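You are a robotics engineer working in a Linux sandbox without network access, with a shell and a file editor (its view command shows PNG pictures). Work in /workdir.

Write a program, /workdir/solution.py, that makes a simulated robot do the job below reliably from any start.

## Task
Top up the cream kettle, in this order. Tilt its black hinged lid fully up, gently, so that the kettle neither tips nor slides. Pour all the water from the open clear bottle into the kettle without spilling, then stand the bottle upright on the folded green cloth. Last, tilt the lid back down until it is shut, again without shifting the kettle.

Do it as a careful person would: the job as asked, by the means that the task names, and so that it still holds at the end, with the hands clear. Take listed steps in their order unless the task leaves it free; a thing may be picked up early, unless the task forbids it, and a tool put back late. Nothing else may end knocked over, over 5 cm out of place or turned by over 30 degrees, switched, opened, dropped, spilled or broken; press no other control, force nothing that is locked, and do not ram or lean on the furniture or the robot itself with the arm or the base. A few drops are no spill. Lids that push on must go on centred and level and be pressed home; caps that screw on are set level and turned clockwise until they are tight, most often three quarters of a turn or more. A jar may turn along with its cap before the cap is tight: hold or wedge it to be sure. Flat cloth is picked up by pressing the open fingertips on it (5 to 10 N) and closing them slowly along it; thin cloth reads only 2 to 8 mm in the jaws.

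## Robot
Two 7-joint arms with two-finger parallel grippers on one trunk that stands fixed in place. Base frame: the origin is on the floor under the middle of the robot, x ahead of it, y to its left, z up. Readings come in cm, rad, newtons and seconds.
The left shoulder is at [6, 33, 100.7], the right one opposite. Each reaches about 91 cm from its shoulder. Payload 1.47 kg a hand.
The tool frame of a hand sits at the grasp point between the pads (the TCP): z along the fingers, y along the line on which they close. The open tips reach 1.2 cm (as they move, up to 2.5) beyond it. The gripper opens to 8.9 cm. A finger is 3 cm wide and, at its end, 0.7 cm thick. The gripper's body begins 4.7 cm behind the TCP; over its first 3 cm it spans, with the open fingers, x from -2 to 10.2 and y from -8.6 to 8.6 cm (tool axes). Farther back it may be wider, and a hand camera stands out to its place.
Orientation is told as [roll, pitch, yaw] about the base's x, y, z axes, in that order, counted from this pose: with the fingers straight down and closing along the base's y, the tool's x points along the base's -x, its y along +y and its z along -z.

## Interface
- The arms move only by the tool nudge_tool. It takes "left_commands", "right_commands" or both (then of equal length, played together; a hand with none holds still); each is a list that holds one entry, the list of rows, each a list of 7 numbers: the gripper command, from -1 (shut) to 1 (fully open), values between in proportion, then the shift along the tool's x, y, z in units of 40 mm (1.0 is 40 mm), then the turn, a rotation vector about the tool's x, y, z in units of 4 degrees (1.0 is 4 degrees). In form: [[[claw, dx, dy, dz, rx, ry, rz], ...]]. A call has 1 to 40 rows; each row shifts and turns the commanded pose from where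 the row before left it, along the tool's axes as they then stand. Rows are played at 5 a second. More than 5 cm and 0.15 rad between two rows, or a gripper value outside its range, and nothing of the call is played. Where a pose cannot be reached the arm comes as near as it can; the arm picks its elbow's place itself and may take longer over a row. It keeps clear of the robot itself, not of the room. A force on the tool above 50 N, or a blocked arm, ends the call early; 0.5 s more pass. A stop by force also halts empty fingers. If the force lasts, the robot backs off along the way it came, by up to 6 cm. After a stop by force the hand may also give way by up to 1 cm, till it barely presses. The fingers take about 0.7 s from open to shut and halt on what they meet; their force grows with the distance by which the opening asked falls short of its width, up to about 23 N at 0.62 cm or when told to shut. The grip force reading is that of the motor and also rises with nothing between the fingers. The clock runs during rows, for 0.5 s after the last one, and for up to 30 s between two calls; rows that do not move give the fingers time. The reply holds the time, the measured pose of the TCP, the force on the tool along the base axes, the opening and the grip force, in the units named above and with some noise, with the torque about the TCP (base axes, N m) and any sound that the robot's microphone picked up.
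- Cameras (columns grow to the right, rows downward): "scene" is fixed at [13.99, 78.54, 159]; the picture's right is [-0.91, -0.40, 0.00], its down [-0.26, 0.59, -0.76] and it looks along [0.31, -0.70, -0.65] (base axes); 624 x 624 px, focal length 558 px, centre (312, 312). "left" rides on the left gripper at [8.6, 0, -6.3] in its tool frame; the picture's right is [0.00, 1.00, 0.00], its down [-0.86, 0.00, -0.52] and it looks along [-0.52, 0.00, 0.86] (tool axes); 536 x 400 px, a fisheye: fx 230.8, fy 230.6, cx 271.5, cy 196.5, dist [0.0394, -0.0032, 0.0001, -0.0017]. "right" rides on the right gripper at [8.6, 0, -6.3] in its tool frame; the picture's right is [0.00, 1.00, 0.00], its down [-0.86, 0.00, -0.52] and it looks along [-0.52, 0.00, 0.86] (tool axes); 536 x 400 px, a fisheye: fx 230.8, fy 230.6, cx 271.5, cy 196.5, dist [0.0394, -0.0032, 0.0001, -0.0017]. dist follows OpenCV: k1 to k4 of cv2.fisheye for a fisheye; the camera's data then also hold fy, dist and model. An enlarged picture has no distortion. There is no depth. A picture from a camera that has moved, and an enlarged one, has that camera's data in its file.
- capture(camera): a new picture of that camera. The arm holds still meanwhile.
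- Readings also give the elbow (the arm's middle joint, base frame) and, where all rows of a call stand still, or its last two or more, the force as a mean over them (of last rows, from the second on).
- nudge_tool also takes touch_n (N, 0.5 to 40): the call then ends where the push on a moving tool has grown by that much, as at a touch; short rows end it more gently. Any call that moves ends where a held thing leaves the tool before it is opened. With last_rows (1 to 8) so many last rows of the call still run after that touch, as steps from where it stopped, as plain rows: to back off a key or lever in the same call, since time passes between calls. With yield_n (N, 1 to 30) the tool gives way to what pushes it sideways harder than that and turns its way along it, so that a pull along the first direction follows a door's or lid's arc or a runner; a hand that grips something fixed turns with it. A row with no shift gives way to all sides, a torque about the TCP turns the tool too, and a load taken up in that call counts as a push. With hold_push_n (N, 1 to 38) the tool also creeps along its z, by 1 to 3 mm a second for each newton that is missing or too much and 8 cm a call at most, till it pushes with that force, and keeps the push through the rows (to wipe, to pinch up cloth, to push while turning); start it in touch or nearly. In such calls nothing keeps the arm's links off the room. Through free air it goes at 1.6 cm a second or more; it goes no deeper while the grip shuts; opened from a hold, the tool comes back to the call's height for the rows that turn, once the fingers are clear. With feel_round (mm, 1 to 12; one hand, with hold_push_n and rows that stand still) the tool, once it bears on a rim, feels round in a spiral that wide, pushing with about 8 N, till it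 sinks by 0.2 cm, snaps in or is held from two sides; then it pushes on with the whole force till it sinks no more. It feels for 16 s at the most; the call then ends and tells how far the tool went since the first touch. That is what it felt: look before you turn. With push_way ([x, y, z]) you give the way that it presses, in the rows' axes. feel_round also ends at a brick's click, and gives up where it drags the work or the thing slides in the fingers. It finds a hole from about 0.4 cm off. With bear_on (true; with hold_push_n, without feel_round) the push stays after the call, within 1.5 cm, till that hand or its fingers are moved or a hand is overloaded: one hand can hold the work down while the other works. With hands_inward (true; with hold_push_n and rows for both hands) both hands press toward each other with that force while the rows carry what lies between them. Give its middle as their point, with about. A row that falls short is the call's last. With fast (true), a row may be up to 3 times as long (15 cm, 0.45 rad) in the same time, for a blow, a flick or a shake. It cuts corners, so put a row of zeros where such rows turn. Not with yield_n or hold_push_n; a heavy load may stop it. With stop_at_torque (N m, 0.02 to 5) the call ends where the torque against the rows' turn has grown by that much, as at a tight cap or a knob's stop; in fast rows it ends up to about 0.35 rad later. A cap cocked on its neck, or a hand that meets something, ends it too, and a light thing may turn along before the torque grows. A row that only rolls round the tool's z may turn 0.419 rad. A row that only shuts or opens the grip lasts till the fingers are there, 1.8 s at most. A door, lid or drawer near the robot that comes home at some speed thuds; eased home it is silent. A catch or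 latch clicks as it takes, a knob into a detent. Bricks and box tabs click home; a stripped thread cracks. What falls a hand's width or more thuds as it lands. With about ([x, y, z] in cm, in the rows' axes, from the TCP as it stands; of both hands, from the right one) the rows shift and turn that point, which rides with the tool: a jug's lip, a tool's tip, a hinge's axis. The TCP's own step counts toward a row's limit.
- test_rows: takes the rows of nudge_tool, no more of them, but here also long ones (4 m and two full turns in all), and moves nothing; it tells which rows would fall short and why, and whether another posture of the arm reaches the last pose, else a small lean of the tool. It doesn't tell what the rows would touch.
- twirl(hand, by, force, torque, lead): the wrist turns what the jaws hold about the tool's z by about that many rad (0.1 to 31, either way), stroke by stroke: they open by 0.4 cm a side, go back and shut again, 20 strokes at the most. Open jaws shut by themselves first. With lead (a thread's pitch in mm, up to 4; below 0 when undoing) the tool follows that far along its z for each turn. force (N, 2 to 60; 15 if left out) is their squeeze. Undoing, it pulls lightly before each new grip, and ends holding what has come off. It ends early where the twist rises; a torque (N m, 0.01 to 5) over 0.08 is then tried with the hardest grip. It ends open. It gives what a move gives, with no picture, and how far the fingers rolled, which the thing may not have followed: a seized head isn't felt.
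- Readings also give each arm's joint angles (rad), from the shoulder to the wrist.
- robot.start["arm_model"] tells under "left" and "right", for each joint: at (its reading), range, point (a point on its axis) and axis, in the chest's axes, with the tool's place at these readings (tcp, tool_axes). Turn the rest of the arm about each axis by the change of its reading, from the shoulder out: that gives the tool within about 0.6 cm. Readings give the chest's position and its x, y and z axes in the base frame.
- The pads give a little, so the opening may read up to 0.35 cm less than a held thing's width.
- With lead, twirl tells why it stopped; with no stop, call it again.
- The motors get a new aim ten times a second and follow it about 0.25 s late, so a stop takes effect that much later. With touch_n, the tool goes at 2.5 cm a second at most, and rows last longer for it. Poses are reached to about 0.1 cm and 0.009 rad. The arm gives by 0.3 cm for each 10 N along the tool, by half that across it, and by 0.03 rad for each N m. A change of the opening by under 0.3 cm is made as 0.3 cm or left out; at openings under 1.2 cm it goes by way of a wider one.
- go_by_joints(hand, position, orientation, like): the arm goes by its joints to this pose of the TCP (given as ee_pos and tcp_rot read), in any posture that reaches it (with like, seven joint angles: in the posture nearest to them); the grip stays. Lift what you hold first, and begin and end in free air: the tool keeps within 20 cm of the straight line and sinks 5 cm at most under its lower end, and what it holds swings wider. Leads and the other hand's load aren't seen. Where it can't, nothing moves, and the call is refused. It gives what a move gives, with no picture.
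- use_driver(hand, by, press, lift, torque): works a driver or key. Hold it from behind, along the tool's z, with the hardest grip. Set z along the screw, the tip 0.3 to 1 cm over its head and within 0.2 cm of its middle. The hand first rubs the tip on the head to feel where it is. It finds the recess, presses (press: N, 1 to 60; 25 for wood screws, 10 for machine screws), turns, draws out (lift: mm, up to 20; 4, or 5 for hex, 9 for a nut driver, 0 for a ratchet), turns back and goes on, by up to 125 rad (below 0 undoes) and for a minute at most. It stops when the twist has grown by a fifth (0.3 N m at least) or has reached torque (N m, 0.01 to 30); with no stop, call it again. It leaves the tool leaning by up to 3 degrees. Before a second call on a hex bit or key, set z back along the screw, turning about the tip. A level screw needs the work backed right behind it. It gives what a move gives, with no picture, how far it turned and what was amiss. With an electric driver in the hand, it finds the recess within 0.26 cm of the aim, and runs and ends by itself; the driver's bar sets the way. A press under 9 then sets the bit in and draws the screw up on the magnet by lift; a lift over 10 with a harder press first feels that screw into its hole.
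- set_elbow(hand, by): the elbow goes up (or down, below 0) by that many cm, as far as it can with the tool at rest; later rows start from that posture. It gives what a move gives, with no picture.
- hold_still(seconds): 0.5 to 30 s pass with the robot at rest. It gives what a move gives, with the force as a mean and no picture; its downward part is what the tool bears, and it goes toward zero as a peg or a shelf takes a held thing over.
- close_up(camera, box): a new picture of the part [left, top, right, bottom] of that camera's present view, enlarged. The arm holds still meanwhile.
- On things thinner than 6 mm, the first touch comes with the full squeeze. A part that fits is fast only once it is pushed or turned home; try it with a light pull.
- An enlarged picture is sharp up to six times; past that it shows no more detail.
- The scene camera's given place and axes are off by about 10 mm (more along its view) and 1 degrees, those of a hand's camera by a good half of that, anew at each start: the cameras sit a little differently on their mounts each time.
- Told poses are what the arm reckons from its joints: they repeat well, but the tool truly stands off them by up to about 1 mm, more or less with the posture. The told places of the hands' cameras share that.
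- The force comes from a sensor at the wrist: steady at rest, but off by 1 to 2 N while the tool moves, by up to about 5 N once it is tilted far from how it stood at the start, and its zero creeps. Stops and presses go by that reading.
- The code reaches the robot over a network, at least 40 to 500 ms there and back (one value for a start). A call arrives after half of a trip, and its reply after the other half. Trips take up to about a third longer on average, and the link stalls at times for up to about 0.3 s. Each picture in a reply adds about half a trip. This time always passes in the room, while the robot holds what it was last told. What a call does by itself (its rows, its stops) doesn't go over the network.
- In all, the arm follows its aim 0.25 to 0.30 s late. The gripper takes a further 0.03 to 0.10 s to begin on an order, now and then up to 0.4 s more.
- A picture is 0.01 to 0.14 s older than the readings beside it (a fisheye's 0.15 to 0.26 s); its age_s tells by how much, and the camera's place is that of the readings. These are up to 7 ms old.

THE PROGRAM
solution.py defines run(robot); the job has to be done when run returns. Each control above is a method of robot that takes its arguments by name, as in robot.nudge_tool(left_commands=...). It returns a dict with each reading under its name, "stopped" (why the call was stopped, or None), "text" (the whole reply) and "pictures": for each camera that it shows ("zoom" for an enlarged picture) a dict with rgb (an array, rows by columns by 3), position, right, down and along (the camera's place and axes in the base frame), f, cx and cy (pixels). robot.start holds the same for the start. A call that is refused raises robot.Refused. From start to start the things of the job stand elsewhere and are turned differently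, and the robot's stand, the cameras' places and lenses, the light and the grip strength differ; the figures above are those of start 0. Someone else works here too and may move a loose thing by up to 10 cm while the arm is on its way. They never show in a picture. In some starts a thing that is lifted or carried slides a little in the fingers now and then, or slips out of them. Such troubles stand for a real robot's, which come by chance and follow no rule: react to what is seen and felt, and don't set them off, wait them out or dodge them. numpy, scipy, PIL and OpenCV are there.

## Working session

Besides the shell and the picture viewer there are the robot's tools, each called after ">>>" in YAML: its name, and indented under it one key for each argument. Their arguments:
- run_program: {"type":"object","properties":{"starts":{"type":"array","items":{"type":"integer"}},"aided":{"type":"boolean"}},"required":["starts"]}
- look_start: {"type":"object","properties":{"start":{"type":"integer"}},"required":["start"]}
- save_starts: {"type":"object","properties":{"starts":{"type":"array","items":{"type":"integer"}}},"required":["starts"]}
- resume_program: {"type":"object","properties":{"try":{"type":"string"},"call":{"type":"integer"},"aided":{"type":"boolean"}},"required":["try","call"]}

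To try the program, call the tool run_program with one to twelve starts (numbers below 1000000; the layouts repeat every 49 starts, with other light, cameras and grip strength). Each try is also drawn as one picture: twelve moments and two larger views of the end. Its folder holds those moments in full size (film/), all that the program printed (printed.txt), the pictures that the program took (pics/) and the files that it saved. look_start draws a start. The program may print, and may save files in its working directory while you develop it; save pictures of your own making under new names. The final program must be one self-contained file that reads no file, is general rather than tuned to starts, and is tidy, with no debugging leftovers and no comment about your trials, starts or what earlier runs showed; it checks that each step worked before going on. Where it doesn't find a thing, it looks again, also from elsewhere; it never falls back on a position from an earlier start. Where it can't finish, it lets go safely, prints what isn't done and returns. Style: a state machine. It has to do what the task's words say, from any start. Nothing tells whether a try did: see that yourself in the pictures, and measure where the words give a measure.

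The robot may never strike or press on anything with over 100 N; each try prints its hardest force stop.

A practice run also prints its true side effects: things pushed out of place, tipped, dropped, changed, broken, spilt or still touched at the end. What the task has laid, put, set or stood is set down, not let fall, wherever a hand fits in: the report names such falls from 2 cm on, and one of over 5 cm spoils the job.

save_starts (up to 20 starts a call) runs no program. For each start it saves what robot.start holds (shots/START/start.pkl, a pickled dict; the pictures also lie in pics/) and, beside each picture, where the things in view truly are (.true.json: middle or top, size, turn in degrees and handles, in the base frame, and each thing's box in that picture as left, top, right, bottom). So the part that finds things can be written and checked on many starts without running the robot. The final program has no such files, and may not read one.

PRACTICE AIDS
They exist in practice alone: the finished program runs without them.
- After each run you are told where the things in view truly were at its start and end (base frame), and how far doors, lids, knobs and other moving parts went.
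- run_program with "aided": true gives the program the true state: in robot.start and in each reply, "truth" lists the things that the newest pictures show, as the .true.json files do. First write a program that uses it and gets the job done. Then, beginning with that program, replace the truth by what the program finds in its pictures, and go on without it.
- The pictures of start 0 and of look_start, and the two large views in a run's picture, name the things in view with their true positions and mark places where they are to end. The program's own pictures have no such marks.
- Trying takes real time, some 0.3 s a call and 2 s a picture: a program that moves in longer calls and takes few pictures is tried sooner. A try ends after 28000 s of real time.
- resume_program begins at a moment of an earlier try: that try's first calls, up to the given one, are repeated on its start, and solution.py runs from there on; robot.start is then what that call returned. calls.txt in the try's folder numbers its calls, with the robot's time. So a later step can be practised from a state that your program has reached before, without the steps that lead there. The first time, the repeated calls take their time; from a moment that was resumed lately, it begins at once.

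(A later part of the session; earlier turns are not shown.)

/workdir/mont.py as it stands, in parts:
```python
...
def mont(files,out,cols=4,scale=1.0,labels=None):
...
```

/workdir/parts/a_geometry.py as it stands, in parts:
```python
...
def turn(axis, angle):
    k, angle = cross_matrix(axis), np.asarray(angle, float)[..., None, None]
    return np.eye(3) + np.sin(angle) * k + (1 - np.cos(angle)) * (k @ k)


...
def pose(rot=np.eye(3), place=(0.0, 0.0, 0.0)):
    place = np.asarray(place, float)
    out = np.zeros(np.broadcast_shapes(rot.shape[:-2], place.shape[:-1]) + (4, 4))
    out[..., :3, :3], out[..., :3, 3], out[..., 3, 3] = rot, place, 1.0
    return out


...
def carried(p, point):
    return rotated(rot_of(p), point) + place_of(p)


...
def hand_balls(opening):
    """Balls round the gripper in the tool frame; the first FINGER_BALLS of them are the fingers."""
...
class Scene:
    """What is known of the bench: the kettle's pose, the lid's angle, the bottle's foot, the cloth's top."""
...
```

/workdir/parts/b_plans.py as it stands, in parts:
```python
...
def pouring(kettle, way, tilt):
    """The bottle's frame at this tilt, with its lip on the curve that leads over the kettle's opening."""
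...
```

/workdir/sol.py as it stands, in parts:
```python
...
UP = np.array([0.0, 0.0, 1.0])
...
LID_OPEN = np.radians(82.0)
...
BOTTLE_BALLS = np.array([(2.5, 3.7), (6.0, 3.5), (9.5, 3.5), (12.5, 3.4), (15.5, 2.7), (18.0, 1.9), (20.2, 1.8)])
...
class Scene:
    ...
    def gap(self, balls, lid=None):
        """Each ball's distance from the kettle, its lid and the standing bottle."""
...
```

```bash
cd /workdir; cat parts/b_plans.py; cat t.py; cat dev.py; cat lib0.py; cat build.sh; cat tab.py; cat mont.py
```

```text
# ------------------------------------------------------------------------------------------------
# Planning the lid's swing
# ------------------------------------------------------------------------------------------------

KNOB_JAWS = 5.0
KNOB_APPROACH = 6.0


def knob_pose(kettle, angle, way, back=0.0):
    """The tool's pose when the pads pinch the knob with their corners, which keeps them clear of the lid.

    The way's spin turns the line of the pads away from the hinge's direction. Its leans tilt the fingers
    about that line, at the shut and at the open lid; where they differ, the knob turns between the pads."""
    shut, opened = way["shut lean"], way["open lean"]
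    rot = turn(UP, way["spin"]) @ TOOL_DOWN @ turn([0.0, 1.0, 0.0], shut + (opened - shut) * angle / LID_OPEN)
    knob_in_tool = np.multiply.outer(np.clip(shut + opened, -0.6, 0.6), [-1.0, 0.0, 0.0]) + [0.0, 0.0, 1.65 + back]
    return kettle @ lid_swing(angle) @ pose(rot, KNOB - rotated(rot, knob_in_tool))


def plan_lid(arm, scene, rng, rigid):
    """Ways to carry the knob between the shut and the open lid; rigid ones turn the hand with the lid."""
    count = 3000 if rigid else 8000
    lean = np.radians(rng.uniform(-70, 85 if rigid else 96, count))
    ways = Options(arm, {"spin": rng.uniform(-np.pi, np.pi, count), "shut lean": lean, "open lean": lean})

    def at(angle, back=0.0):
        return knob_pose(scene.kettle, angle, ways, back)

    ways.begin(at(LID_OPEN, KNOB_APPROACH), rng)
    ways["open"] = ways["q"]
    ways.follow([at(LID_OPEN, KNOB_APPROACH)], scene, KNOB_JAWS, lid=LID_OPEN)
    ways.follow([at(LID_OPEN)], scene, KNOB_JAWS, lid=LID_OPEN, at_knob=True)
    if not rigid:
        ways.thin(300)
        ways.branch(8)
        ways["shut lean"] = np.sign(ways["open lean"]) * np.radians(rng.uniform(0, 85, len(ways)))
    for angle in np.linspace(LID_OPEN, 0, 9)[1:]:
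        ways.follow([at(angle)], scene, 2 * KNOB_RADIUS, lid=angle, at_knob=True)
    ways.follow([at(0.0, KNOB_APPROACH / 2)], scene, KNOB_JAWS, lid=0.0, at_knob=True)
    ways.follow([at(0.0, KNOB_APPROACH)], scene, KNOB_JAWS, lid=0.0)
    ways["shut"] = ways["q"]
    ways["liking"] = (-0.3 * np.abs(ways["open lean"] - ways["shut lean"]) - 0.1 * np.abs(ways["shut lean"] - 0.5)
                      - 0.05 * np.abs(np.sin(ways["spin"])) - 0.02 * np.abs(ways["q"][:, [2, 4, 6]]).sum(-1))
    return ways.best(10)


# ------------------------------------------------------------------------------------------------
# Planning with the bottle
# ------------------------------------------------------------------------------------------------

GRIP_HEIGHT = 10.0
GRIP_JAWS = 6.4
BOTTLE_APPROACH = 9.0
HOVER = 16.0
LIFTS = np.array([8.0, 14.0, 24.0, 34.0])
FULL_TILT = np.radians(130.0)
# Tilt in degrees; how far the lip stands short of the kettle's axis; how high it stands over the hinge.
POUR_CURVE = np.array([(0, 9.0, 23.5), (20, 4.5, 18.0), (35, 2.5, 12.0), (45, 2.0, 8.6), (60, 1.8, 5.8), (75, 1.6, 4.0),
                       (90, 1.4, 3.2), (110, 0.9, 3.2), (130, 0.4, 3.4), (150, 0.0, 3.6)])


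def bottle_grip(pitch):
    """The tool's pose in the bottle's frame: fingers along x and pitched down, the camera on top."""
    level = np.array([[0.0, 0.0, 1.0], [0.0, -1.0, 0.0], [1.0, 0.0, 0.0]])
    return pose(turn([0.0, 1.0, 0.0], pitch) @ level, [-0.6, 0.0, GRIP_HEIGHT])


def upright(foot, facing, lift=0.0, back=0.0):
    """The frame of a bottle that stands at foot, or so far above it and back toward the hand."""
    return pose(turn(UP, facing), foot + np.multiply.outer(lift, UP) - back * heading(facing))


def pouring(kettle, way, tilt):
    """The bottle's frame at this tilt, with its lip on the curve that leads over the kettle's opening."""
    short, high = (np.interp(np.degrees(tilt), POUR_CURVE[:, 0], POUR_CURVE[:, i]) for i in (1, 2))
    toward = heading(way["toward"])
    tip = turn(np.cross(UP, toward), tilt)
    lip = place_of(kettle) - short * toward + np.multiply.outer(high + way["higher"], UP) - 0.5 * kettle[:3, 0]
    return pose(tip @ turn(UP, way["pour facing"]), lip - rotated(tip, BOTTLE_HEIGHT * UP + MOUTH_RADIUS * toward))


def around(arm, place, rng, count, spread):
    return bearing(place - arm.shoulder) + np.radians(rng.uniform(-spread, spread, count))


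def follow_held(ways, frames, scene):
    grip = bottle_grip(ways["pitch"])
    ways.follow([frame @ grip for frame in frames], replace(scene, bottle=None), GRIP_JAWS, held=inverse(grip))


def follow_leaving(ways, foot, facing, scene):
    """The open hand draws back from a bottle at foot and rises; backward, this is the way to take it."""
    scene = replace(scene, bottle=foot)
    ways.follow([upright(foot, ways[facing], back=BOTTLE_APPROACH / 2) @ bottle_grip(ways["pitch"])],
                replace(scene, bottle=None), JAW_SPAN)
    ways.follow([upright(foot, ways[facing], lift, BOTTLE_APPROACH) @ bottle_grip(ways["pitch"])
                 for lift in (0.0, HOVER / 2, HOVER)], scene, JAW_SPAN)


def way_down(start, foot, facing, lift):
    """Frames that lead an upright bottle from start over to foot and down."""
    above = upright(foot, facing, lift)
    return between(start, above, 6) + between(above, upright(foot, facing), 3)


def follow_to(ways, start, foot, name, scene, rng):
    """Tries several ways to bring the held bottle from the frames start(ways) down on foot, and to leave it."""
    ways.thin(120)
    ways.branch(14)
    ways[name + " facing"] = around(ways.arm, foot, rng, len(ways), 85)
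    ways[name + " lift"] = rng.choice(LIFTS, len(ways))
    ways["liking"] = ways["liking"] - 0.004 * ways[name + " lift"]
    follow_held(ways, way_down(start(ways), foot, ways[name + " facing"], ways[name + " lift"]), scene)
    follow_leaving(ways, foot, name + " facing", scene)
    ways[name] = ways["q"]


def plan_pour(arm, scene, rng):
    """Ways to take the bottle and empty it into the open kettle."""
    count = 4000
    facing = around(arm, place_of(scene.kettle), rng, count, 85)
    askew = np.radians(rng.uniform(-40, 40, count))
    ways = Options(arm, {"pitch": np.radians(rng.uniform(0, 18, count)), "pour facing": facing,
                         "toward": facing + rng.choice([-1, 1], count) * np.pi / 2 + askew,
                         "higher": rng.choice([0.0, 0.0, 1.0, 2.0], count)})
    ways["liking"] = -0.25 * np.abs(askew) - 0.1 * ways["higher"]
    ways.begin(pouring(scene.kettle, ways, FULL_TILT) @ bottle_grip(ways["pitch"]), rng)
    for tilt in np.linspace(FULL_TILT, 0, 12):
        follow_held(ways, [pouring(scene.kettle, ways, tilt)], scene)
    ways["ready"] = ways["q"]
    follow_to(ways, lambda w: pouring(scene.kettle, w, 0.0), scene.bottle, "pick", scene, rng)
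    return ways


def plan_pour_and_set(ways, foot, scene, rng):
    """Continues ways of pouring by setting the bottle down on foot."""
    ways = Options(ways.arm, dict(ways.values, q=ways["ready"]))
    follow_to(ways, lambda w: pouring(scene.kettle, w, 0.0), foot, "set", scene, rng)
    return ways.best(10)


def plan_shift(arm, foot, scene, rng):
    """Ways to take the bottle and stand it on foot."""
    count = 1500
    ways = Options(arm, {"pitch": np.radians(rng.uniform(0, 18, count)), "pick lift": rng.choice(LIFTS, count),
                         "pick facing": around(arm, scene.bottle, rng, count, 85)})
    ways["liking"] = -0.004 * ways["pick lift"]

    def lifted(w, share=1.0):
        return upright(scene.bottle, w["pick facing"], w["pick lift"] * share)

    ways.begin(lifted(ways) @ bottle_grip(ways["pitch"]), rng)
    ways["ready"] = ways["q"]
    follow_held(ways, [lifted(ways, share) for share in (1.0, 0.5, 0.0)], scene)
    follow_leaving(ways, scene.bottle, "pick facing", scene)
    ways["pick"], ways["q"] = ways["q"], ways["ready"]
    follow_to(ways, lifted, foot, "set", scene, rng)
    return ways.best(10)
from dev import *
import time
D=np.degrees
for s in (40,6,32,43):
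  for dx in (0,3,6):
    d,T=load(s); sc=true_scene(T); sc.kettle=shifted(sc.kettle,[dx,0,0]); rng=np.random.default_rng(0); t=time.time(); out=''
    for h,r in (('right',1),('right',0),('left',1),('left',0)):
        w=plan_lid(Arm(h,d),sc,rng,r)
        out+=f" | {h[0]} {r} "+(f"{w[0]['score']:.2f} sp {D(w[0]['spin']):4.0f} ln {D(w[0]['shut lean']):3.0f} {D(w[0]['open lean']):3.0f}" if len(w) else '-')
    print(s,place_of(sc.kettle)[:2].round(0),T['kettle']['yaw'],out,round(time.time()-t,1))
def sh(w): return f"{w[0]['score']:.2f}" if w else ' -  '
for s in range(49):
    d,T=load(s); sc=true_scene(T); sc.lid=LID_OPEN; rng=np.random.default_rng(0); t=time.time(); out=''
    for h in HANDS:
        a=Arm(h,d); w=plan_pour(a,sc,rng)
        c=plan_pour_and_set(w,sc.cloth,sc,rng); b=plan_pour_and_set(w,sc.bottle,sc,rng); x=plan_shift(a,sc.cloth,sc,rng)
        out+=f" | {h[0]} cloth {sh(c)} back {sh(b)} shift {sh(x)}"
        y=c or b
        if y: y=y[0]; out+=f" p{D(y['pitch']):2.0f} f{D(y['pour facing']):4.0f} t{D(wrap(y['toward']-y['pour facing'])):4.0f} h{y['higher']:.0f} pf{D(y['pick facing']):4.0f}"
    print(s,place_of(sc.kettle)[:2].round(0),T['kettle']['yaw'],out,round(time.time()-t,1))
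import pickle, json, numpy as np
import sol
from sol import *
from tab import truth
def true_scene(T):
    k=T['kettle']; l=T['kettle lid']; yaw=np.arctan2(l['axis'][1],l['axis'][0])-np.pi/2
    R=turn(UP,yaw); K=pose(R,np.array(l['pivot'])-R@HINGE)
    b=T['water bottle']; c=T['folded cleaning cloth']
    return Scene(kettle=K,bottle=np.array(b['centre'][:2]+[BENCH]),cloth=np.array(c['centre'][:2]+[BENCH+2.1]))
def load(s):
    return pickle.load(open(f'/workdir/shots/{s}/start.pkl','rb')), truth(s)
import numpy as np, pickle
from scipy.spatial.transform import Rotation as Rot
R0=np.diag([-1.,1,-1])
def rot(v): return Rot.from_rotvec(v).as_matrix()
def rv(R): return Rot.from_matrix(R).as_rotvec()
def unit(v): v=np.asarray(v,float); return v/np.linalg.norm(v)
def rpy2R(r): return Rot.from_euler('xyz',r).as_matrix()@R0
def R2rpy(R): return Rot.from_matrix(R@R0.T).as_euler('xyz')
def frame(z,x):
    z=unit(z); x=unit(np.asarray(x,float)-z*np.dot(x,z)); return np.column_stack([x,np.cross(z,x),z])
class Bot:
    def __init__(s,robot):
        s.r=robot; s.last=robot.start; s.grip={'left':1.,'right':1.}; s.n=0
    def pose(s,h): return np.array(s.last[h+'_ee_pos']),rpy2R(s.last[h+'_tcp_rot'])
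    def take(s,rep):
        s.last=rep; return rep
    def rows(s,h,poses,step=3.5,turn=0.12):
        p,R=s.pose(h); rows=[]
        for P,Q in poses:
            w=rv(R.T@Q); n=int(max(1,np.ceil(np.linalg.norm(P-p)/step),np.ceil(np.linalg.norm(w)/turn)))
            d=(P-p)/n
            for i in range(n):
                rows.append([s.grip[h],*(R.T@d/4),*(w/n/np.radians(4))]); R=R@rot(w/n)
            p=np.array(P,float)
        return [[float(x) for x in r] for r in rows]
    def move(s,h,poses,step=3.5,turn=0.12,**kw):
        rows=s.rows(h,poses,step,turn)
        for i in range(0,len(rows),40):
            rep=s.take(s.r.nudge_tool(**{h+'_commands':[rows[i:i+40]]},**kw))
            if rep['stopped']: print('STOP',rep['stopped']); break
        return rep
    def setgrip(s,h,g,n=1):
        s.grip[h]=g
        return s.take(s.r.nudge_tool(**{h+'_commands':[[[g,0,0,0,0,0,0]]*n]}))

def rodr(axis,ang):
    K=np.array([[0,-axis[2],axis[1]],[axis[2],0,-axis[0]],[-axis[1],axis[0],0]])
    return np.eye(3)+np.sin(ang)[:,None,None]*K+(1-np.cos(ang))[:,None,None]*(K@K)
class Arm:
    def __init__(s,m,chest):
        s.at=np.array(m['at']); s.lo,s.hi=np.array(m['range']).T
        s.pt=np.array(m['point'])+chest; s.ax=np.array([unit(a) for a in m['axis']])
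        s.tcp=np.array(m['tcp'])+chest; s.R=Rot.from_matrix(np.array(m['tool_axes']).T).as_matrix()
    def fk(s,q):
        q=np.atleast_2d(q); n=len(q); R=np.tile(np.eye(3),(n,1,1)); t=np.zeros((n,3)); P=np.empty((n,7,3)); A=np.empty((n,7,3))
        for i in range(7):
            P[:,i]=R@s.pt[i]+t; A[:,i]=R@s.ax[i]
            R=R@rodr(s.ax[i],q[:,i]-s.at[i]); t=P[:,i]-R@s.pt[i]
        return R@s.tcp+t,R@s.R,P,A
    def ik(s,q,p,R,its=30,L=30.):
        q=np.array(np.atleast_2d(q),float)
        for k in range(its+1):
            p1,R1,P,A=s.fk(q)
            e=np.concatenate([(p-p1)/L,Rot.from_matrix(R@R1.transpose(0,2,1)).as_rotvec()],1)
            err=np.linalg.norm(e,axis=1)
            if k==its or err.max()<1e-4: break
            J=np.concatenate([np.cross(A,p1[:,None]-P)/L,A],2)
            e=e*np.minimum(1,0.4/np.maximum(err,1e-9))[:,None]
            dq=(J@np.linalg.solve(J.transpose(0,2,1)@J+1e-3*np.eye(6),e[...,None]))[...,0]
            q=np.clip(q+dq,s.lo,s.hi)
        return q,err
def goto(b,arm,h,p,R,like):
    q,err=arm.ik(like,np.array(p,float),R,60)
    print('goto',h,np.round(p,1),q[0].round(2),err.round(4))
    rep=b.take(b.r.go_by_joints(hand=h,position=[float(x) for x in p],orientation=[float(x) for x in R2rpy(R)],like=[float(x) for x in q[0]]))
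    print('  got',rep[h+'_joint angles'],rep[h+'_ee_pos'],rep['time_s'],rep['stopped'])
    return rep
CAMP=np.array([8.6,0,-6.3]); CAMR=np.column_stack([[0,1,0],unit([-0.856,0,-0.517]),unit([-0.517,0,0.856])])
def look_pose(eye,target,up):
    z=unit(np.array(target,float)-eye); d=-unit(np.array(up,float)-z*np.dot(up,z)); C=np.column_stack([np.cross(d,z),d,z])
    R=C@CAMR.T; return eye-R@CAMP,R
def proj(pic,X):
    C=np.column_stack([pic['right'],pic['down'],pic['along']]); v=(np.asarray(X,float)-pic['position'])@C
    if 'dist' not in pic: return np.stack([pic['cx']+pic['f']*v[...,0]/v[...,2],pic['cy']+pic['f']*v[...,1]/v[...,2]],-1)
    r=np.hypot(v[...,0],v[...,1])+1e-9; t=np.arctan2(r,v[...,2]); k=pic['dist']; d=t*(1+k[0]*t**2+k[1]*t**4+k[2]*t**6+k[3]*t**8)/r
    return np.stack([pic['cx']+pic['f']*v[...,0]*d,pic['cy']+pic['fy']*v[...,1]*d],-1)
def truth(rep): return {t['name']:t for t in rep['truth']}
def zoom(robot,h,X,half):
    pic=robot.capture(camera=h)['pictures'][h]; u=proj(pic,X)
    return robot.close_up(camera=h,box=[int(u[0]-half),int(u[1]-half),int(u[0]+half),int(u[1]+half)])
def brief(rep,h):
    T=truth(rep)
    print(rep['time_s'],rep[h+'_ee_pos'],'F',rep[h+'_contact_force'],'M',rep[h+'_moment'],'op',rep[h+'_opening'],rep[h+'_finger_force'],'lid',T['kettle lid']['now'],T['kettle lid']['handles'],T['kettle']['centre'],T['kettle']['yaw'],rep['stopped'],rep[h+'_joint angles'])
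def goto(b,arm,h,p,R,like):
    q,err=arm.ik(like,np.array(p,float),R,60); q=q[0]
    print('goto',h,np.round(p,1),q.round(2),err.round(4))
    return jmove(b,arm,h,q)
def jmove(b,arm,h,q,step=1.2):
    q0=np.array(b.last[h+'_joint angles']); n=int(np.ceil(np.abs(q-q0).max()/step))
    for i in range(1,n+1):
        qi=q0+(q-q0)*i/n; p,R,_,_=arm.fk(qi)
        rep=b.take(b.r.go_by_joints(hand=h,position=[float(x) for x in p[0]],orientation=[float(x) for x in R2rpy(R[0])],like=[float(x) for x in qi]))
    print('  got',rep[h+'_joint angles'],rep[h+'_ee_pos'],rep['time_s'],rep['stopped'])
    return rep
#!/bin/bash
cd /workdir; cat parts/[a-z]_*.py > sol.py
import pickle, json, numpy as np
def truth(s):
    T={}
    for c in ['scene','left','right']:
        for t in json.load(open(f'shots/{s}/pics/000_{c}.true.json'))['things']:
            T.setdefault(t['name'],dict(t,cams=[]))['cams'].append(c[0])
    return T
if __name__=='__main__':
  for s in range(60):
    T=truth(s); d=pickle.load(open(f'shots/{s}/start.pkl','rb'))
    k=T.get('kettle',{});b=T.get('water bottle',{});c=T.get('folded cleaning cloth',{});l=T.get('kettle lid',{})
    print(s,'K',k.get('centre'),k.get('size'),k.get('yaw'),''.join(k.get('cams',[])),'knob',l.get('handles'),l.get('shut_open'),'B',b.get('centre'),b.get('size'),''.join(b.get('cams',[])),'C',c.get('centre'),c.get('size'),c.get('yaw'),''.join(c.get('cams',[])), [n for n in T if n not in('kettle','water bottle','folded cleaning cloth','kettle lid')])
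  for s in range(60):
    d=pickle.load(open(f'shots/{s}/start.pkl','rb'))
    print(s,d['left_ee_pos'],d['left_tcp_rot'],d['right_ee_pos'],d['right_tcp_rot'],d['chest position'],d['pictures']['scene']['position'],d['pictures']['scene']['along'],d['pictures']['scene']['f'],d['pictures']['left']['f'])
import sys, cv2, numpy as np
def mont(files,out,cols=4,scale=1.0,labels=None):
    ims=[cv2.imread(f) if isinstance(f,str) else f for f in files]
    ims=[cv2.resize(i,None,fx=scale,fy=scale,interpolation=cv2.INTER_AREA if scale<1 else cv2.INTER_CUBIC) for i in ims]
    h=max(i.shape[0] for i in ims);w=max(i.shape[1] for i in ims)
    rows=(len(ims)+cols-1)//cols
    M=np.zeros((rows*h,cols*w,3),np.uint8)
    for n,i in enumerate(ims):
        if labels: i=i.copy(); cv2.putText(i,str(labels[n]),(5,20),0,0.6,(0,255,255),2)
        M[n//cols*h:n//cols*h+i.shape[0],n%cols*w:n%cols*w+i.shape[1]]=i
    cv2.imwrite(out,M)
```

View /workdir/start0/pics/000_scene.png

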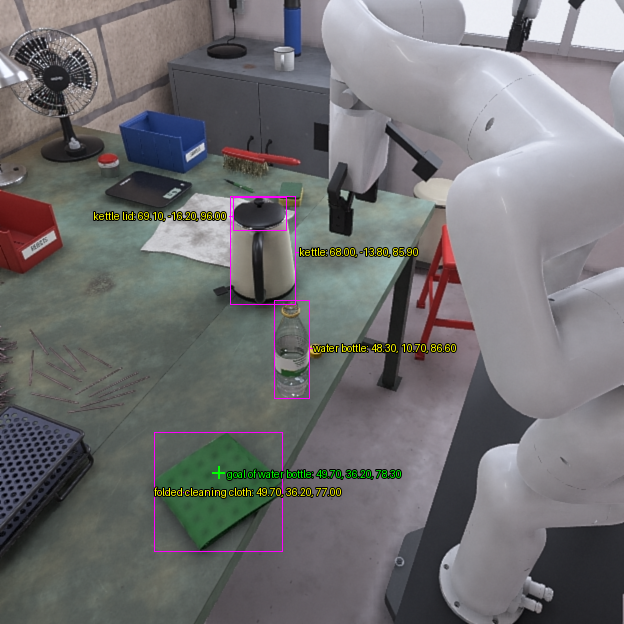

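View /workdir/start0/pics/000_left.png

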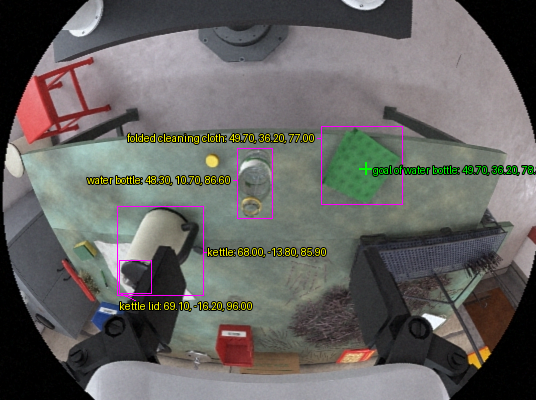

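```bash
cd /workdir; ls runs; ls runs/*; ls view; cat solution.py; cat shots/0/pics/000_scene.true.json | head -c 3500
```

```text
004_start0
005_start9
006_start9
007_start28
008_start28
009_start28
010_start28
runs/004_start0:
calls.txt
film
film.png
pics
printed.txt
solution.py

runs/005_start9:
calls.txt
film
film.png
pics
printed.txt
solution.py

runs/006_start9:
calls.txt
film
film.png
pics
printed.txt
solution.py

runs/007_start28:
calls.txt
film
film.png
pics
printed.txt
solution.py

runs/008_start28:
calls.txt
film
film.png
pics
printed.txt
solution.py

runs/009_start28:
calls.txt
film
film.png
pics
printed.txt
solution.py

runs/010_start28:
calls.txt
film
film.png
pics
printed.txt
solution.py
a.png
l1.png
s1.png
import sys; sys.path.insert(0,'/workdir')
from lib0 import *
def run(robot):
    b=Bot(robot)
    A={h:Arm(robot.start['arm_model'][h],np.array(robot.start['chest position'])) for h in ('left','right')}
    nat=[0,0.0,0,1.4,0,1.0,0]
    goto(b,A['right'],'right',[42,-40,125],frame([0.3,0,-1],[1,0,0]),nat)
    goto(b,A['left'],'left',[50,33,115],frame([0,0,-1],[1,0,0]),nat)
    p,R=look_pose(np.array([50,-25,128.]),[50,33,128.],[0,0,1]); q=A['right'].ik([0,0.3,0.3,1.6,1.0,1.4,-1.0],p,R,60)[0][0]
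    try: jmove(b,A['right'],'right',q,0.25)
    except robot.Refused as e:
        print(e,b.last['text'])
        print(robot.test_rows(right_commands=[b.rows('right',[(p,R)])])['text'])
        print(b.move('right',[(p,R)])['text'])
    robot.close_up(camera='right',box=[170,95,370,295])
    robot.close_up(camera='right',box=[110,40,430,360])
    b.setgrip('left',0.44)
    robot.close_up(camera='right',box=[210,180,330,300])
    goto(b,A['left'],'left',[50,33,115],frame([0,0,-1],[0,1,0]),nat)
    robot.close_up(camera='right',box=[210,180,330,300])
    b.setgrip('left',-0.45)
    robot.close_up(camera='right',box=[210,180,330,300])
    b.setgrip('left',1)
    robot.close_up(camera='right',box=[210,180,330,300])
    # command base test: press closed fingers on the bench
    h='left'
    b.setgrip(h,-1)
    b.move(h,[(np.array([48,58,82.]),b.pose(h)[1])])
    r=b.take(robot.nudge_tool(left_commands=[[[-1,0,0,0.1,0,0,0]]*20],touch_n=3)); brief(r,h); print(r['text'])
    for i in range(4): brief(b.take(robot.nudge_tool(left_commands=[[[-1,0,0,0.025,0,0,0]]])),h)
    for i in range(3): brief(b.take(robot.nudge_tool(left_commands=[[[-1,0,0,0.0,0,0,0]]])),h)
    for i in range(6): brief(b.take(robot.nudge_tool(left_commands=[[[-1,0,0,-0.025,0,0,0]]])),h)
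    b.move(h,[(np.array([48,58,92.]),b.pose(h)[1])])
{"time_s": 0.0, "things": [{"name": "kettle lid", "centre": [69.1, -16.2, 96.0], "handles": [[69.8, -17.6, 98.4]], "moves": "turns", "axis": [-0.9, -0.43, 0.0], "pivot": [66.6, -10.9, 95.9], "now": -0.0, "shut_open": [0.0, 82.0], "box": [233, 197, 286, 230]}, {"name": "water bottle", "centre": [48.3, 10.7, 86.6], "size": [6.4, 6.4, 21.3], "yaw": -123.0, "tilt": 0, "foot_top_z": [76.0, 97.3], "box": [274, 300, 309, 398]}, {"name": "kettle", "centre": [68.0, -13.8, 85.9], "size": [21.9, 15.6, 19.6], "yaw": 116.0, "tilt": 1, "foot_top_z": [75.8, 96.0], "handles": [[64.0, -5.3, 87.2]], "box": [230, 196, 295, 304]}, {"name": "folded cleaning cloth", "centre": [49.7, 36.2, 77.0], "size": [16.1, 16.8, 2.0], "yaw": -25.0, "tilt": 0, "foot_top_z": [75.9, 78.1], "box": [154, 432, 282, 551]}]}
```

```bash
cd /workdir; cat > t2.py <<'EOF'
from dev import *
import time, sys
D=np.degrees
def grip(pitch,h):
    level = np.array([[0.0, 0.0, 1.0], [0.0, -1.0, 0.0], [1.0, 0.0, 0.0]])
    return pose(turn([0.0, 1.0, 0.0], pitch) @ level, [-0.6, 0.0, h])
# hand-only clearance for each (toward relative to handle, askew)
sc=Scene(kettle=pose(np.eye(3),[60,0,95.85]),lid=LID_OPEN)
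hb=hand_balls(6.4)
for h,pitch,higher in ((10,0,0),(10,15,0),(7,15,0),(7,15,2)):
  print('grip',h,'pitch',pitch,'higher',higher)
  print('tw\\rel '+' '.join(f'{r:4d}' for r in range(-120,121,15)))
  for tw in range(0,181,15):
    out=''
    for rel in range(-120,121,15):
        way={'toward':np.radians(tw),'pour facing':np.radians(tw-rel),'higher':higher}
        g=99;gb=99
        for tilt in np.radians(np.arange(0,131,5)):
            F=pouring(sc.kettle,way,tilt); T=F@grip(np.radians(pitch),h)
            g=min(g,sc.gap((carried(T,hb[:,:3]),hb[:,3])).min())
            gb=min(gb,sc.gap((carried(F,np.outer(BOTTLE_BALLS[:,0],UP)),BOTTLE_BALLS[:,1])).min())
        out+=f' {g:4.1f}'
    print(f'{tw:4d}  ',out,' bottle',round(gb,1))
EOF
./build.sh; python t2.py
```

```text
grip 10 pitch 0 higher 0
tw\rel -120 -105  -90  -75  -60  -45  -30  -15    0   15   30   45   60   75   90  105  120
   0    -3.3 -1.6 -1.1 -0.8 -0.3  0.5 -0.5 -0.2 -0.1 -0.2 -0.5  0.5 -0.3 -0.8 -1.1 -1.6 -3.3  bottle 0.2
  15    -3.4 -1.7 -0.4 -0.1  0.2 -1.0 -1.0 -0.3 -0.0  0.1  0.7 -0.0 -0.4 -0.7 -1.3 -1.9 -3.2  bottle 0.5
  30    -3.5 -1.8  0.3 -0.4 -1.5 -2.2 -1.1 -0.3  0.1  0.8  1.0  0.5  0.2 -0.3 -1.0 -1.7 -3.2  bottle 1.2
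  45    -3.6 -1.9 -0.8 -2.0 -2.2 -2.1 -1.2 -0.3  0.6  1.9  1.9  1.4  0.9  0.5 -0.4 -2.2 -3.2  bottle 1.3
  60    -3.7 -2.1 -1.9 -2.0 -2.2 -1.9 -1.1 -0.2  1.3  3.1  2.3  1.5  0.8  0.4 -0.7 -2.7 -3.2  bottle 1.2
  75    -3.9 -2.4 -2.0 -1.5 -2.4 -1.8 -1.1  0.3  2.3  3.1  2.2  1.4  0.7  0.3  0.0 -1.6 -3.3  bottle 1.2
  90    -4.0 -3.1 -2.1 -2.6 -2.1 -2.0 -0.9  1.2  2.3  2.4  2.1  1.3  0.6  0.2 -0.0 -1.4 -3.4  bottle 1.1
 105    -4.4 -2.5 -1.5 -2.3 -2.2 -2.0 -0.4 -0.2  0.5  1.1  1.2  1.2  0.5  0.1 -0.1 -1.5 -3.5  bottle 0.4
 120    -5.0 -4.6 -2.2 -1.7 -2.3 -1.7 -1.6 -1.2 -0.5  0.0  0.2  0.5  0.4  0.0 -0.3 -1.6 -3.6  bottle -1.5
 135    -4.6 -4.2 -3.4 -2.9 -2.2 -1.8 -1.1 -0.2  0.6  0.7  0.7  0.7  0.3 -0.1 -0.8 -1.7 -3.7  bottle -3.4
 150    -4.3 -3.9 -3.2 -2.4 -2.1 -2.1 -1.4 -1.6 -0.9  0.0 -0.4 -0.6 -0.9 -1.2 -1.7 -1.9 -3.8  bottle -3.8
 165    -4.1 -3.3 -2.5 -2.6 -2.3 -1.9 -1.9 -1.2 -0.8 -1.3 -1.6 -1.8 -2.2 -2.1 -1.8 -2.0 -4.0  bottle -3.7
 180    -4.1 -2.5 -2.1 -2.2 -1.7 -1.6 -1.0 -0.2  0.6 -0.2 -1.0 -1.6 -1.7 -2.2 -2.1 -2.5 -4.1  bottle -4.9
grip 10 pitch 15 higher 0
tw\rel -120 -105  -90  -75  -60  -45  -30  -15    0   15   30   45   60   75   90  105  120
   0    -3.5 -1.8 -1.1 -0.6 -0.4  0.2 -0.6 -1.0 -1.2 -1.0 -0.6  0.2 -0.4 -0.6 -1.1 -1.8 -3.5  bottle 0.2
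  15    -3.6 -1.9 -0.5 -0.2 -0.2 -0.8 -1.2 -1.3 -1.0 -0.5  0.4 -0.0 -0.5 -0.7 -1.3 -1.8 -3.5  bottle 0.5
  30    -3.7 -2.1  0.2 -0.5 -1.2 -1.6 -1.6 -1.3 -0.6  0.4  1.0  0.4  0.2 -0.4 -1.1 -1.7 -3.5  bottle 1.2
  45    -3.8 -2.2 -0.8 -1.6 -2.0 -2.0 -1.6 -0.9  0.1  1.4  1.8  1.4  0.9  0.5 -0.7 -2.3 -3.5  bottle 1.3
  60    -4.0 -2.3 -1.7 -2.2 -2.3 -2.0 -1.3 -0.3  1.0  2.5  2.2  1.4  0.8  0.5 -1.0 -3.0 -3.5  bottle 1.2
  75    -4.1 -2.8 -2.3 -2.5 -2.3 -1.7 -0.7  0.6  2.1  3.1  2.1  1.3  0.7  0.3 -0.3 -1.7 -3.5  bottle 1.2
  90    -4.2 -3.4 -2.6 -2.6 -2.3 -1.4 -0.1  1.1  1.8  2.4  2.0  1.2  0.6  0.2 -0.1 -1.7 -3.6  bottle 1.1
 105    -4.9 -2.6 -2.6 -2.6 -2.6 -2.2 -0.9 -0.3  0.5  1.3  1.5  1.1  0.4  0.1 -0.2 -1.8 -3.7  bottle 0.4
 120    -5.2 -4.7 -2.6 -2.6 -2.6 -2.5 -1.7 -1.3 -0.5  0.2  0.5  0.7  0.3 -0.0 -0.4 -1.9 -3.8  bottle -1.5
 135    -4.9 -4.0 -2.9 -2.7 -2.6 -2.5 -1.6 -0.6  0.2  0.6  0.6  0.5  0.2 -0.1 -0.6 -2.0 -4.0  bottle -3.4
 150    -4.4 -3.5 -2.6 -2.6 -2.5 -2.2 -1.6 -1.6 -1.0 -0.0 -0.4 -0.7 -0.9 -1.1 -1.5 -2.1 -4.1  bottle -3.8
 165    -4.4 -3.5 -2.3 -2.6 -2.2 -2.0 -1.9 -1.2 -0.8 -1.3 -1.5 -1.9 -2.2 -2.1 -1.8 -2.3 -4.2  bottle -3.7
 180    -4.3 -2.5 -2.1 -2.2 -1.7 -1.6 -1.0 -0.6 -0.5 -0.6 -1.0 -1.6 -1.7 -2.2 -2.1 -2.5 -4.3  bottle -4.9
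grip 7 pitch 15 higher 0
tw\rel -120 -105  -90  -75  -60  -45  -30  -15    0   15   30   45   60   75   90  105  120
   0    -3.4 -1.5 -0.5 -0.1  0.2  1.0  1.5  1.1  1.0  1.1  1.5  1.0  0.2 -0.1 -0.5 -1.5 -3.4  bottle 0.2
  15    -3.5 -1.6  0.1  0.4  1.1  1.1  0.7  0.7  1.0  1.6  1.4  0.6  0.2 -0.1 -0.7 -1.5 -3.3  bottle 0.5
  30    -3.6 -1.7  0.7  1.2  0.5  0.1  0.1  0.5  1.3  2.2  1.7  1.1  0.9  0.3 -0.4 -1.4 -3.3  bottle 1.2
  45    -3.7 -1.8  0.5 -0.2 -0.6 -0.7 -0.3  0.5  1.6  2.8  2.5  2.1  1.5  1.2 -0.4 -2.3 -3.3  bottle 1.3
  60    -3.8 -1.8 -0.9 -1.4 -1.5 -1.2 -0.5  0.7  2.0  3.5  2.9  2.1  1.5  1.1 -0.5 -2.2 -3.3  bottle 1.2
  75    -4.0 -2.0 -1.9 -2.2 -2.0 -1.4 -0.4  1.0  2.6  3.8  2.8  2.0  1.4  1.0  0.2 -1.4 -3.4  bottle 1.2
  90    -4.1 -3.2 -2.6 -2.6 -2.2 -1.3 -0.1  1.4  3.0  3.7  2.7  1.9  1.3  0.9  0.5 -1.4 -3.5  bottle 1.1
 105    -4.8 -2.5 -2.4 -2.6 -2.6 -2.5 -1.4  0.1  1.3  2.2  2.6  1.8  1.1  0.8  0.4 -1.5 -3.6  bottle 0.4
 120    -5.2 -4.4 -2.5 -2.6 -2.6 -2.6 -2.6 -1.4  0.1  0.9  1.8  1.7  1.0  0.7  0.3 -1.6 -3.7  bottle -1.5
 135    -4.9 -4.0 -3.2 -3.1 -3.1 -2.5 -2.6 -2.3 -1.4 -0.0  1.3  1.0  0.5 -0.1 -0.9 -1.7 -3.8  bottle -3.4
 150    -4.3 -4.1 -3.4 -2.5 -2.6 -2.6 -2.6 -2.2 -2.1 -1.6 -0.6 -0.7 -0.9 -1.2 -1.7 -1.8 -4.0  bottle -3.8
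 165    -4.3 -3.1 -2.8 -2.7 -2.9 -2.7 -2.4 -2.3 -2.2 -2.3 -2.0 -1.7 -2.0 -2.2 -2.1 -2.1 -4.1  bottle -3.7
 180    -4.2 -2.5 -2.2 -2.1 -2.3 -2.5 -2.4 -2.2 -2.0 -2.2 -2.4 -2.5 -2.3 -2.1 -2.2 -2.5 -4.2  bottle -4.9
grip 7 pitch 15 higher 2
tw\rel -120 -105  -90  -75  -60  -45  -30  -15    0   15   30   45   60   75   90  105  120
   0    -2.5 -1.1  0.1  0.5  0.9  1.6  2.0  1.9  1.9  1.9  2.0  1.6  0.9  0.5  0.1 -1.1 -2.5  bottle 1.4
  15    -2.5 -1.2  0.7  1.0  1.6  1.2  1.3  1.6  1.9  2.3  2.1  1.3  0.8  0.6  0.0 -1.0 -2.4  bottle 1.7
  30    -2.6 -1.3  1.1  1.0  0.3  0.3  0.8  1.5  2.1  2.8  2.3  1.7  1.5  0.9  0.2 -1.4 -2.4  bottle 2.5
  45    -2.8 -1.5  0.3 -0.5 -0.9 -0.3  0.5  1.4  2.4  3.4  3.2  2.7  2.2  1.8 -0.2 -2.0 -2.4  bottle 2.8
  60    -2.9 -1.6 -1.1 -1.7 -1.7 -0.7  0.4  1.6  2.7  4.0  3.5  2.7  2.1  1.8 -0.1 -1.7 -2.5  bottle 2.7
  75    -3.0 -1.9 -2.2 -2.5 -2.0 -0.8  0.5  1.8  3.2  4.4  3.4  2.6  2.0  1.7  0.8 -1.0 -2.5  bottle 2.6
  90    -3.5 -3.1 -2.6 -2.6 -2.4 -1.3  0.3  2.0  3.1  3.9  3.3  2.5  1.9  1.6  1.1 -1.0 -2.6  bottle 2.3
 105    -4.6 -2.2 -2.1 -2.4 -2.4 -1.8 -0.6  0.6  1.3  2.2  3.2  2.4  1.8  1.4  1.0 -1.1 -2.7  bottle 0.6
 120    -5.2 -3.5 -2.5 -2.6 -2.3 -1.8 -1.5 -0.6  0.2  1.1  2.0  2.3  1.7  1.3  0.4 -1.3 -2.9  bottle -1.5
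 135    -4.9 -3.7 -2.6 -2.8 -2.5 -1.8 -1.0 -0.3  0.1  0.8  1.5  1.0  0.4 -0.3 -1.0 -1.7 -3.0  bottle -3.3
 150    -4.3 -3.9 -2.8 -2.7 -2.4 -1.8 -1.0 -0.8 -0.1 -0.2 -0.6 -1.0 -1.0 -1.5 -1.7 -1.8 -3.1  bottle -3.3
 165    -3.4 -2.9 -2.6 -2.6 -2.5 -2.0 -1.8 -1.0 -0.3 -0.4 -1.0 -1.5 -1.7 -2.2 -2.2 -2.2 -3.2  bottle -3.3
 180    -3.3 -2.5 -2.2 -2.1 -1.7 -1.8 -1.0 -0.4 -0.2 -0.4 -1.0 -1.8 -1.7 -2.1 -2.2 -2.5 -3.3  bottle -4.4
```

```bash
cd /workdir; python -c "
from mont import mont
S=[1,5,12,17,23,31,38,44,52]
mont([f'shots/{s}/pics/000_left.png' for s in S],'view/a.png',3,1.0,S)"; ls runs/005_start9/pics runs/006_start9/pics runs/008_start28/pics
```

```text
runs/005_start9/pics:
000_left.json
000_left.png
000_right.json
000_right.png
000_scene.json
000_scene.png
004_right.json
004_right.png
005_zoom.json
005_zoom.png
008_right.json
008_right.png
009_zoom.json
009_zoom.png
010_right.json
010_right.png
011_zoom.json
011_zoom.png
012_right.json
012_right.png
013_zoom.json
013_zoom.png
017_right.json
017_right.png
018_zoom.json
018_zoom.png
020_right.json
020_right.png
022_zoom.json
022_zoom.png
025_right.json
025_right.png
026_zoom.json
026_zoom.png
035_right.json
035_right.png
036_zoom.json
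036_zoom.png
037_scene.json
037_scene.png

runs/006_start9/pics:
000_left.json
000_left.png
000_right.json
000_right.png
000_scene.json
000_scene.png
005_right.json
005_right.png
006_zoom.json
006_zoom.png
008_right.json
008_right.png
010_zoom.json
010_zoom.png
013_right.json
013_right.png
014_zoom.json
014_zoom.png

runs/008_start28/pics:
000_left.json
000_left.png
000_right.json
000_right.png
000_scene.json
000_scene.png
```

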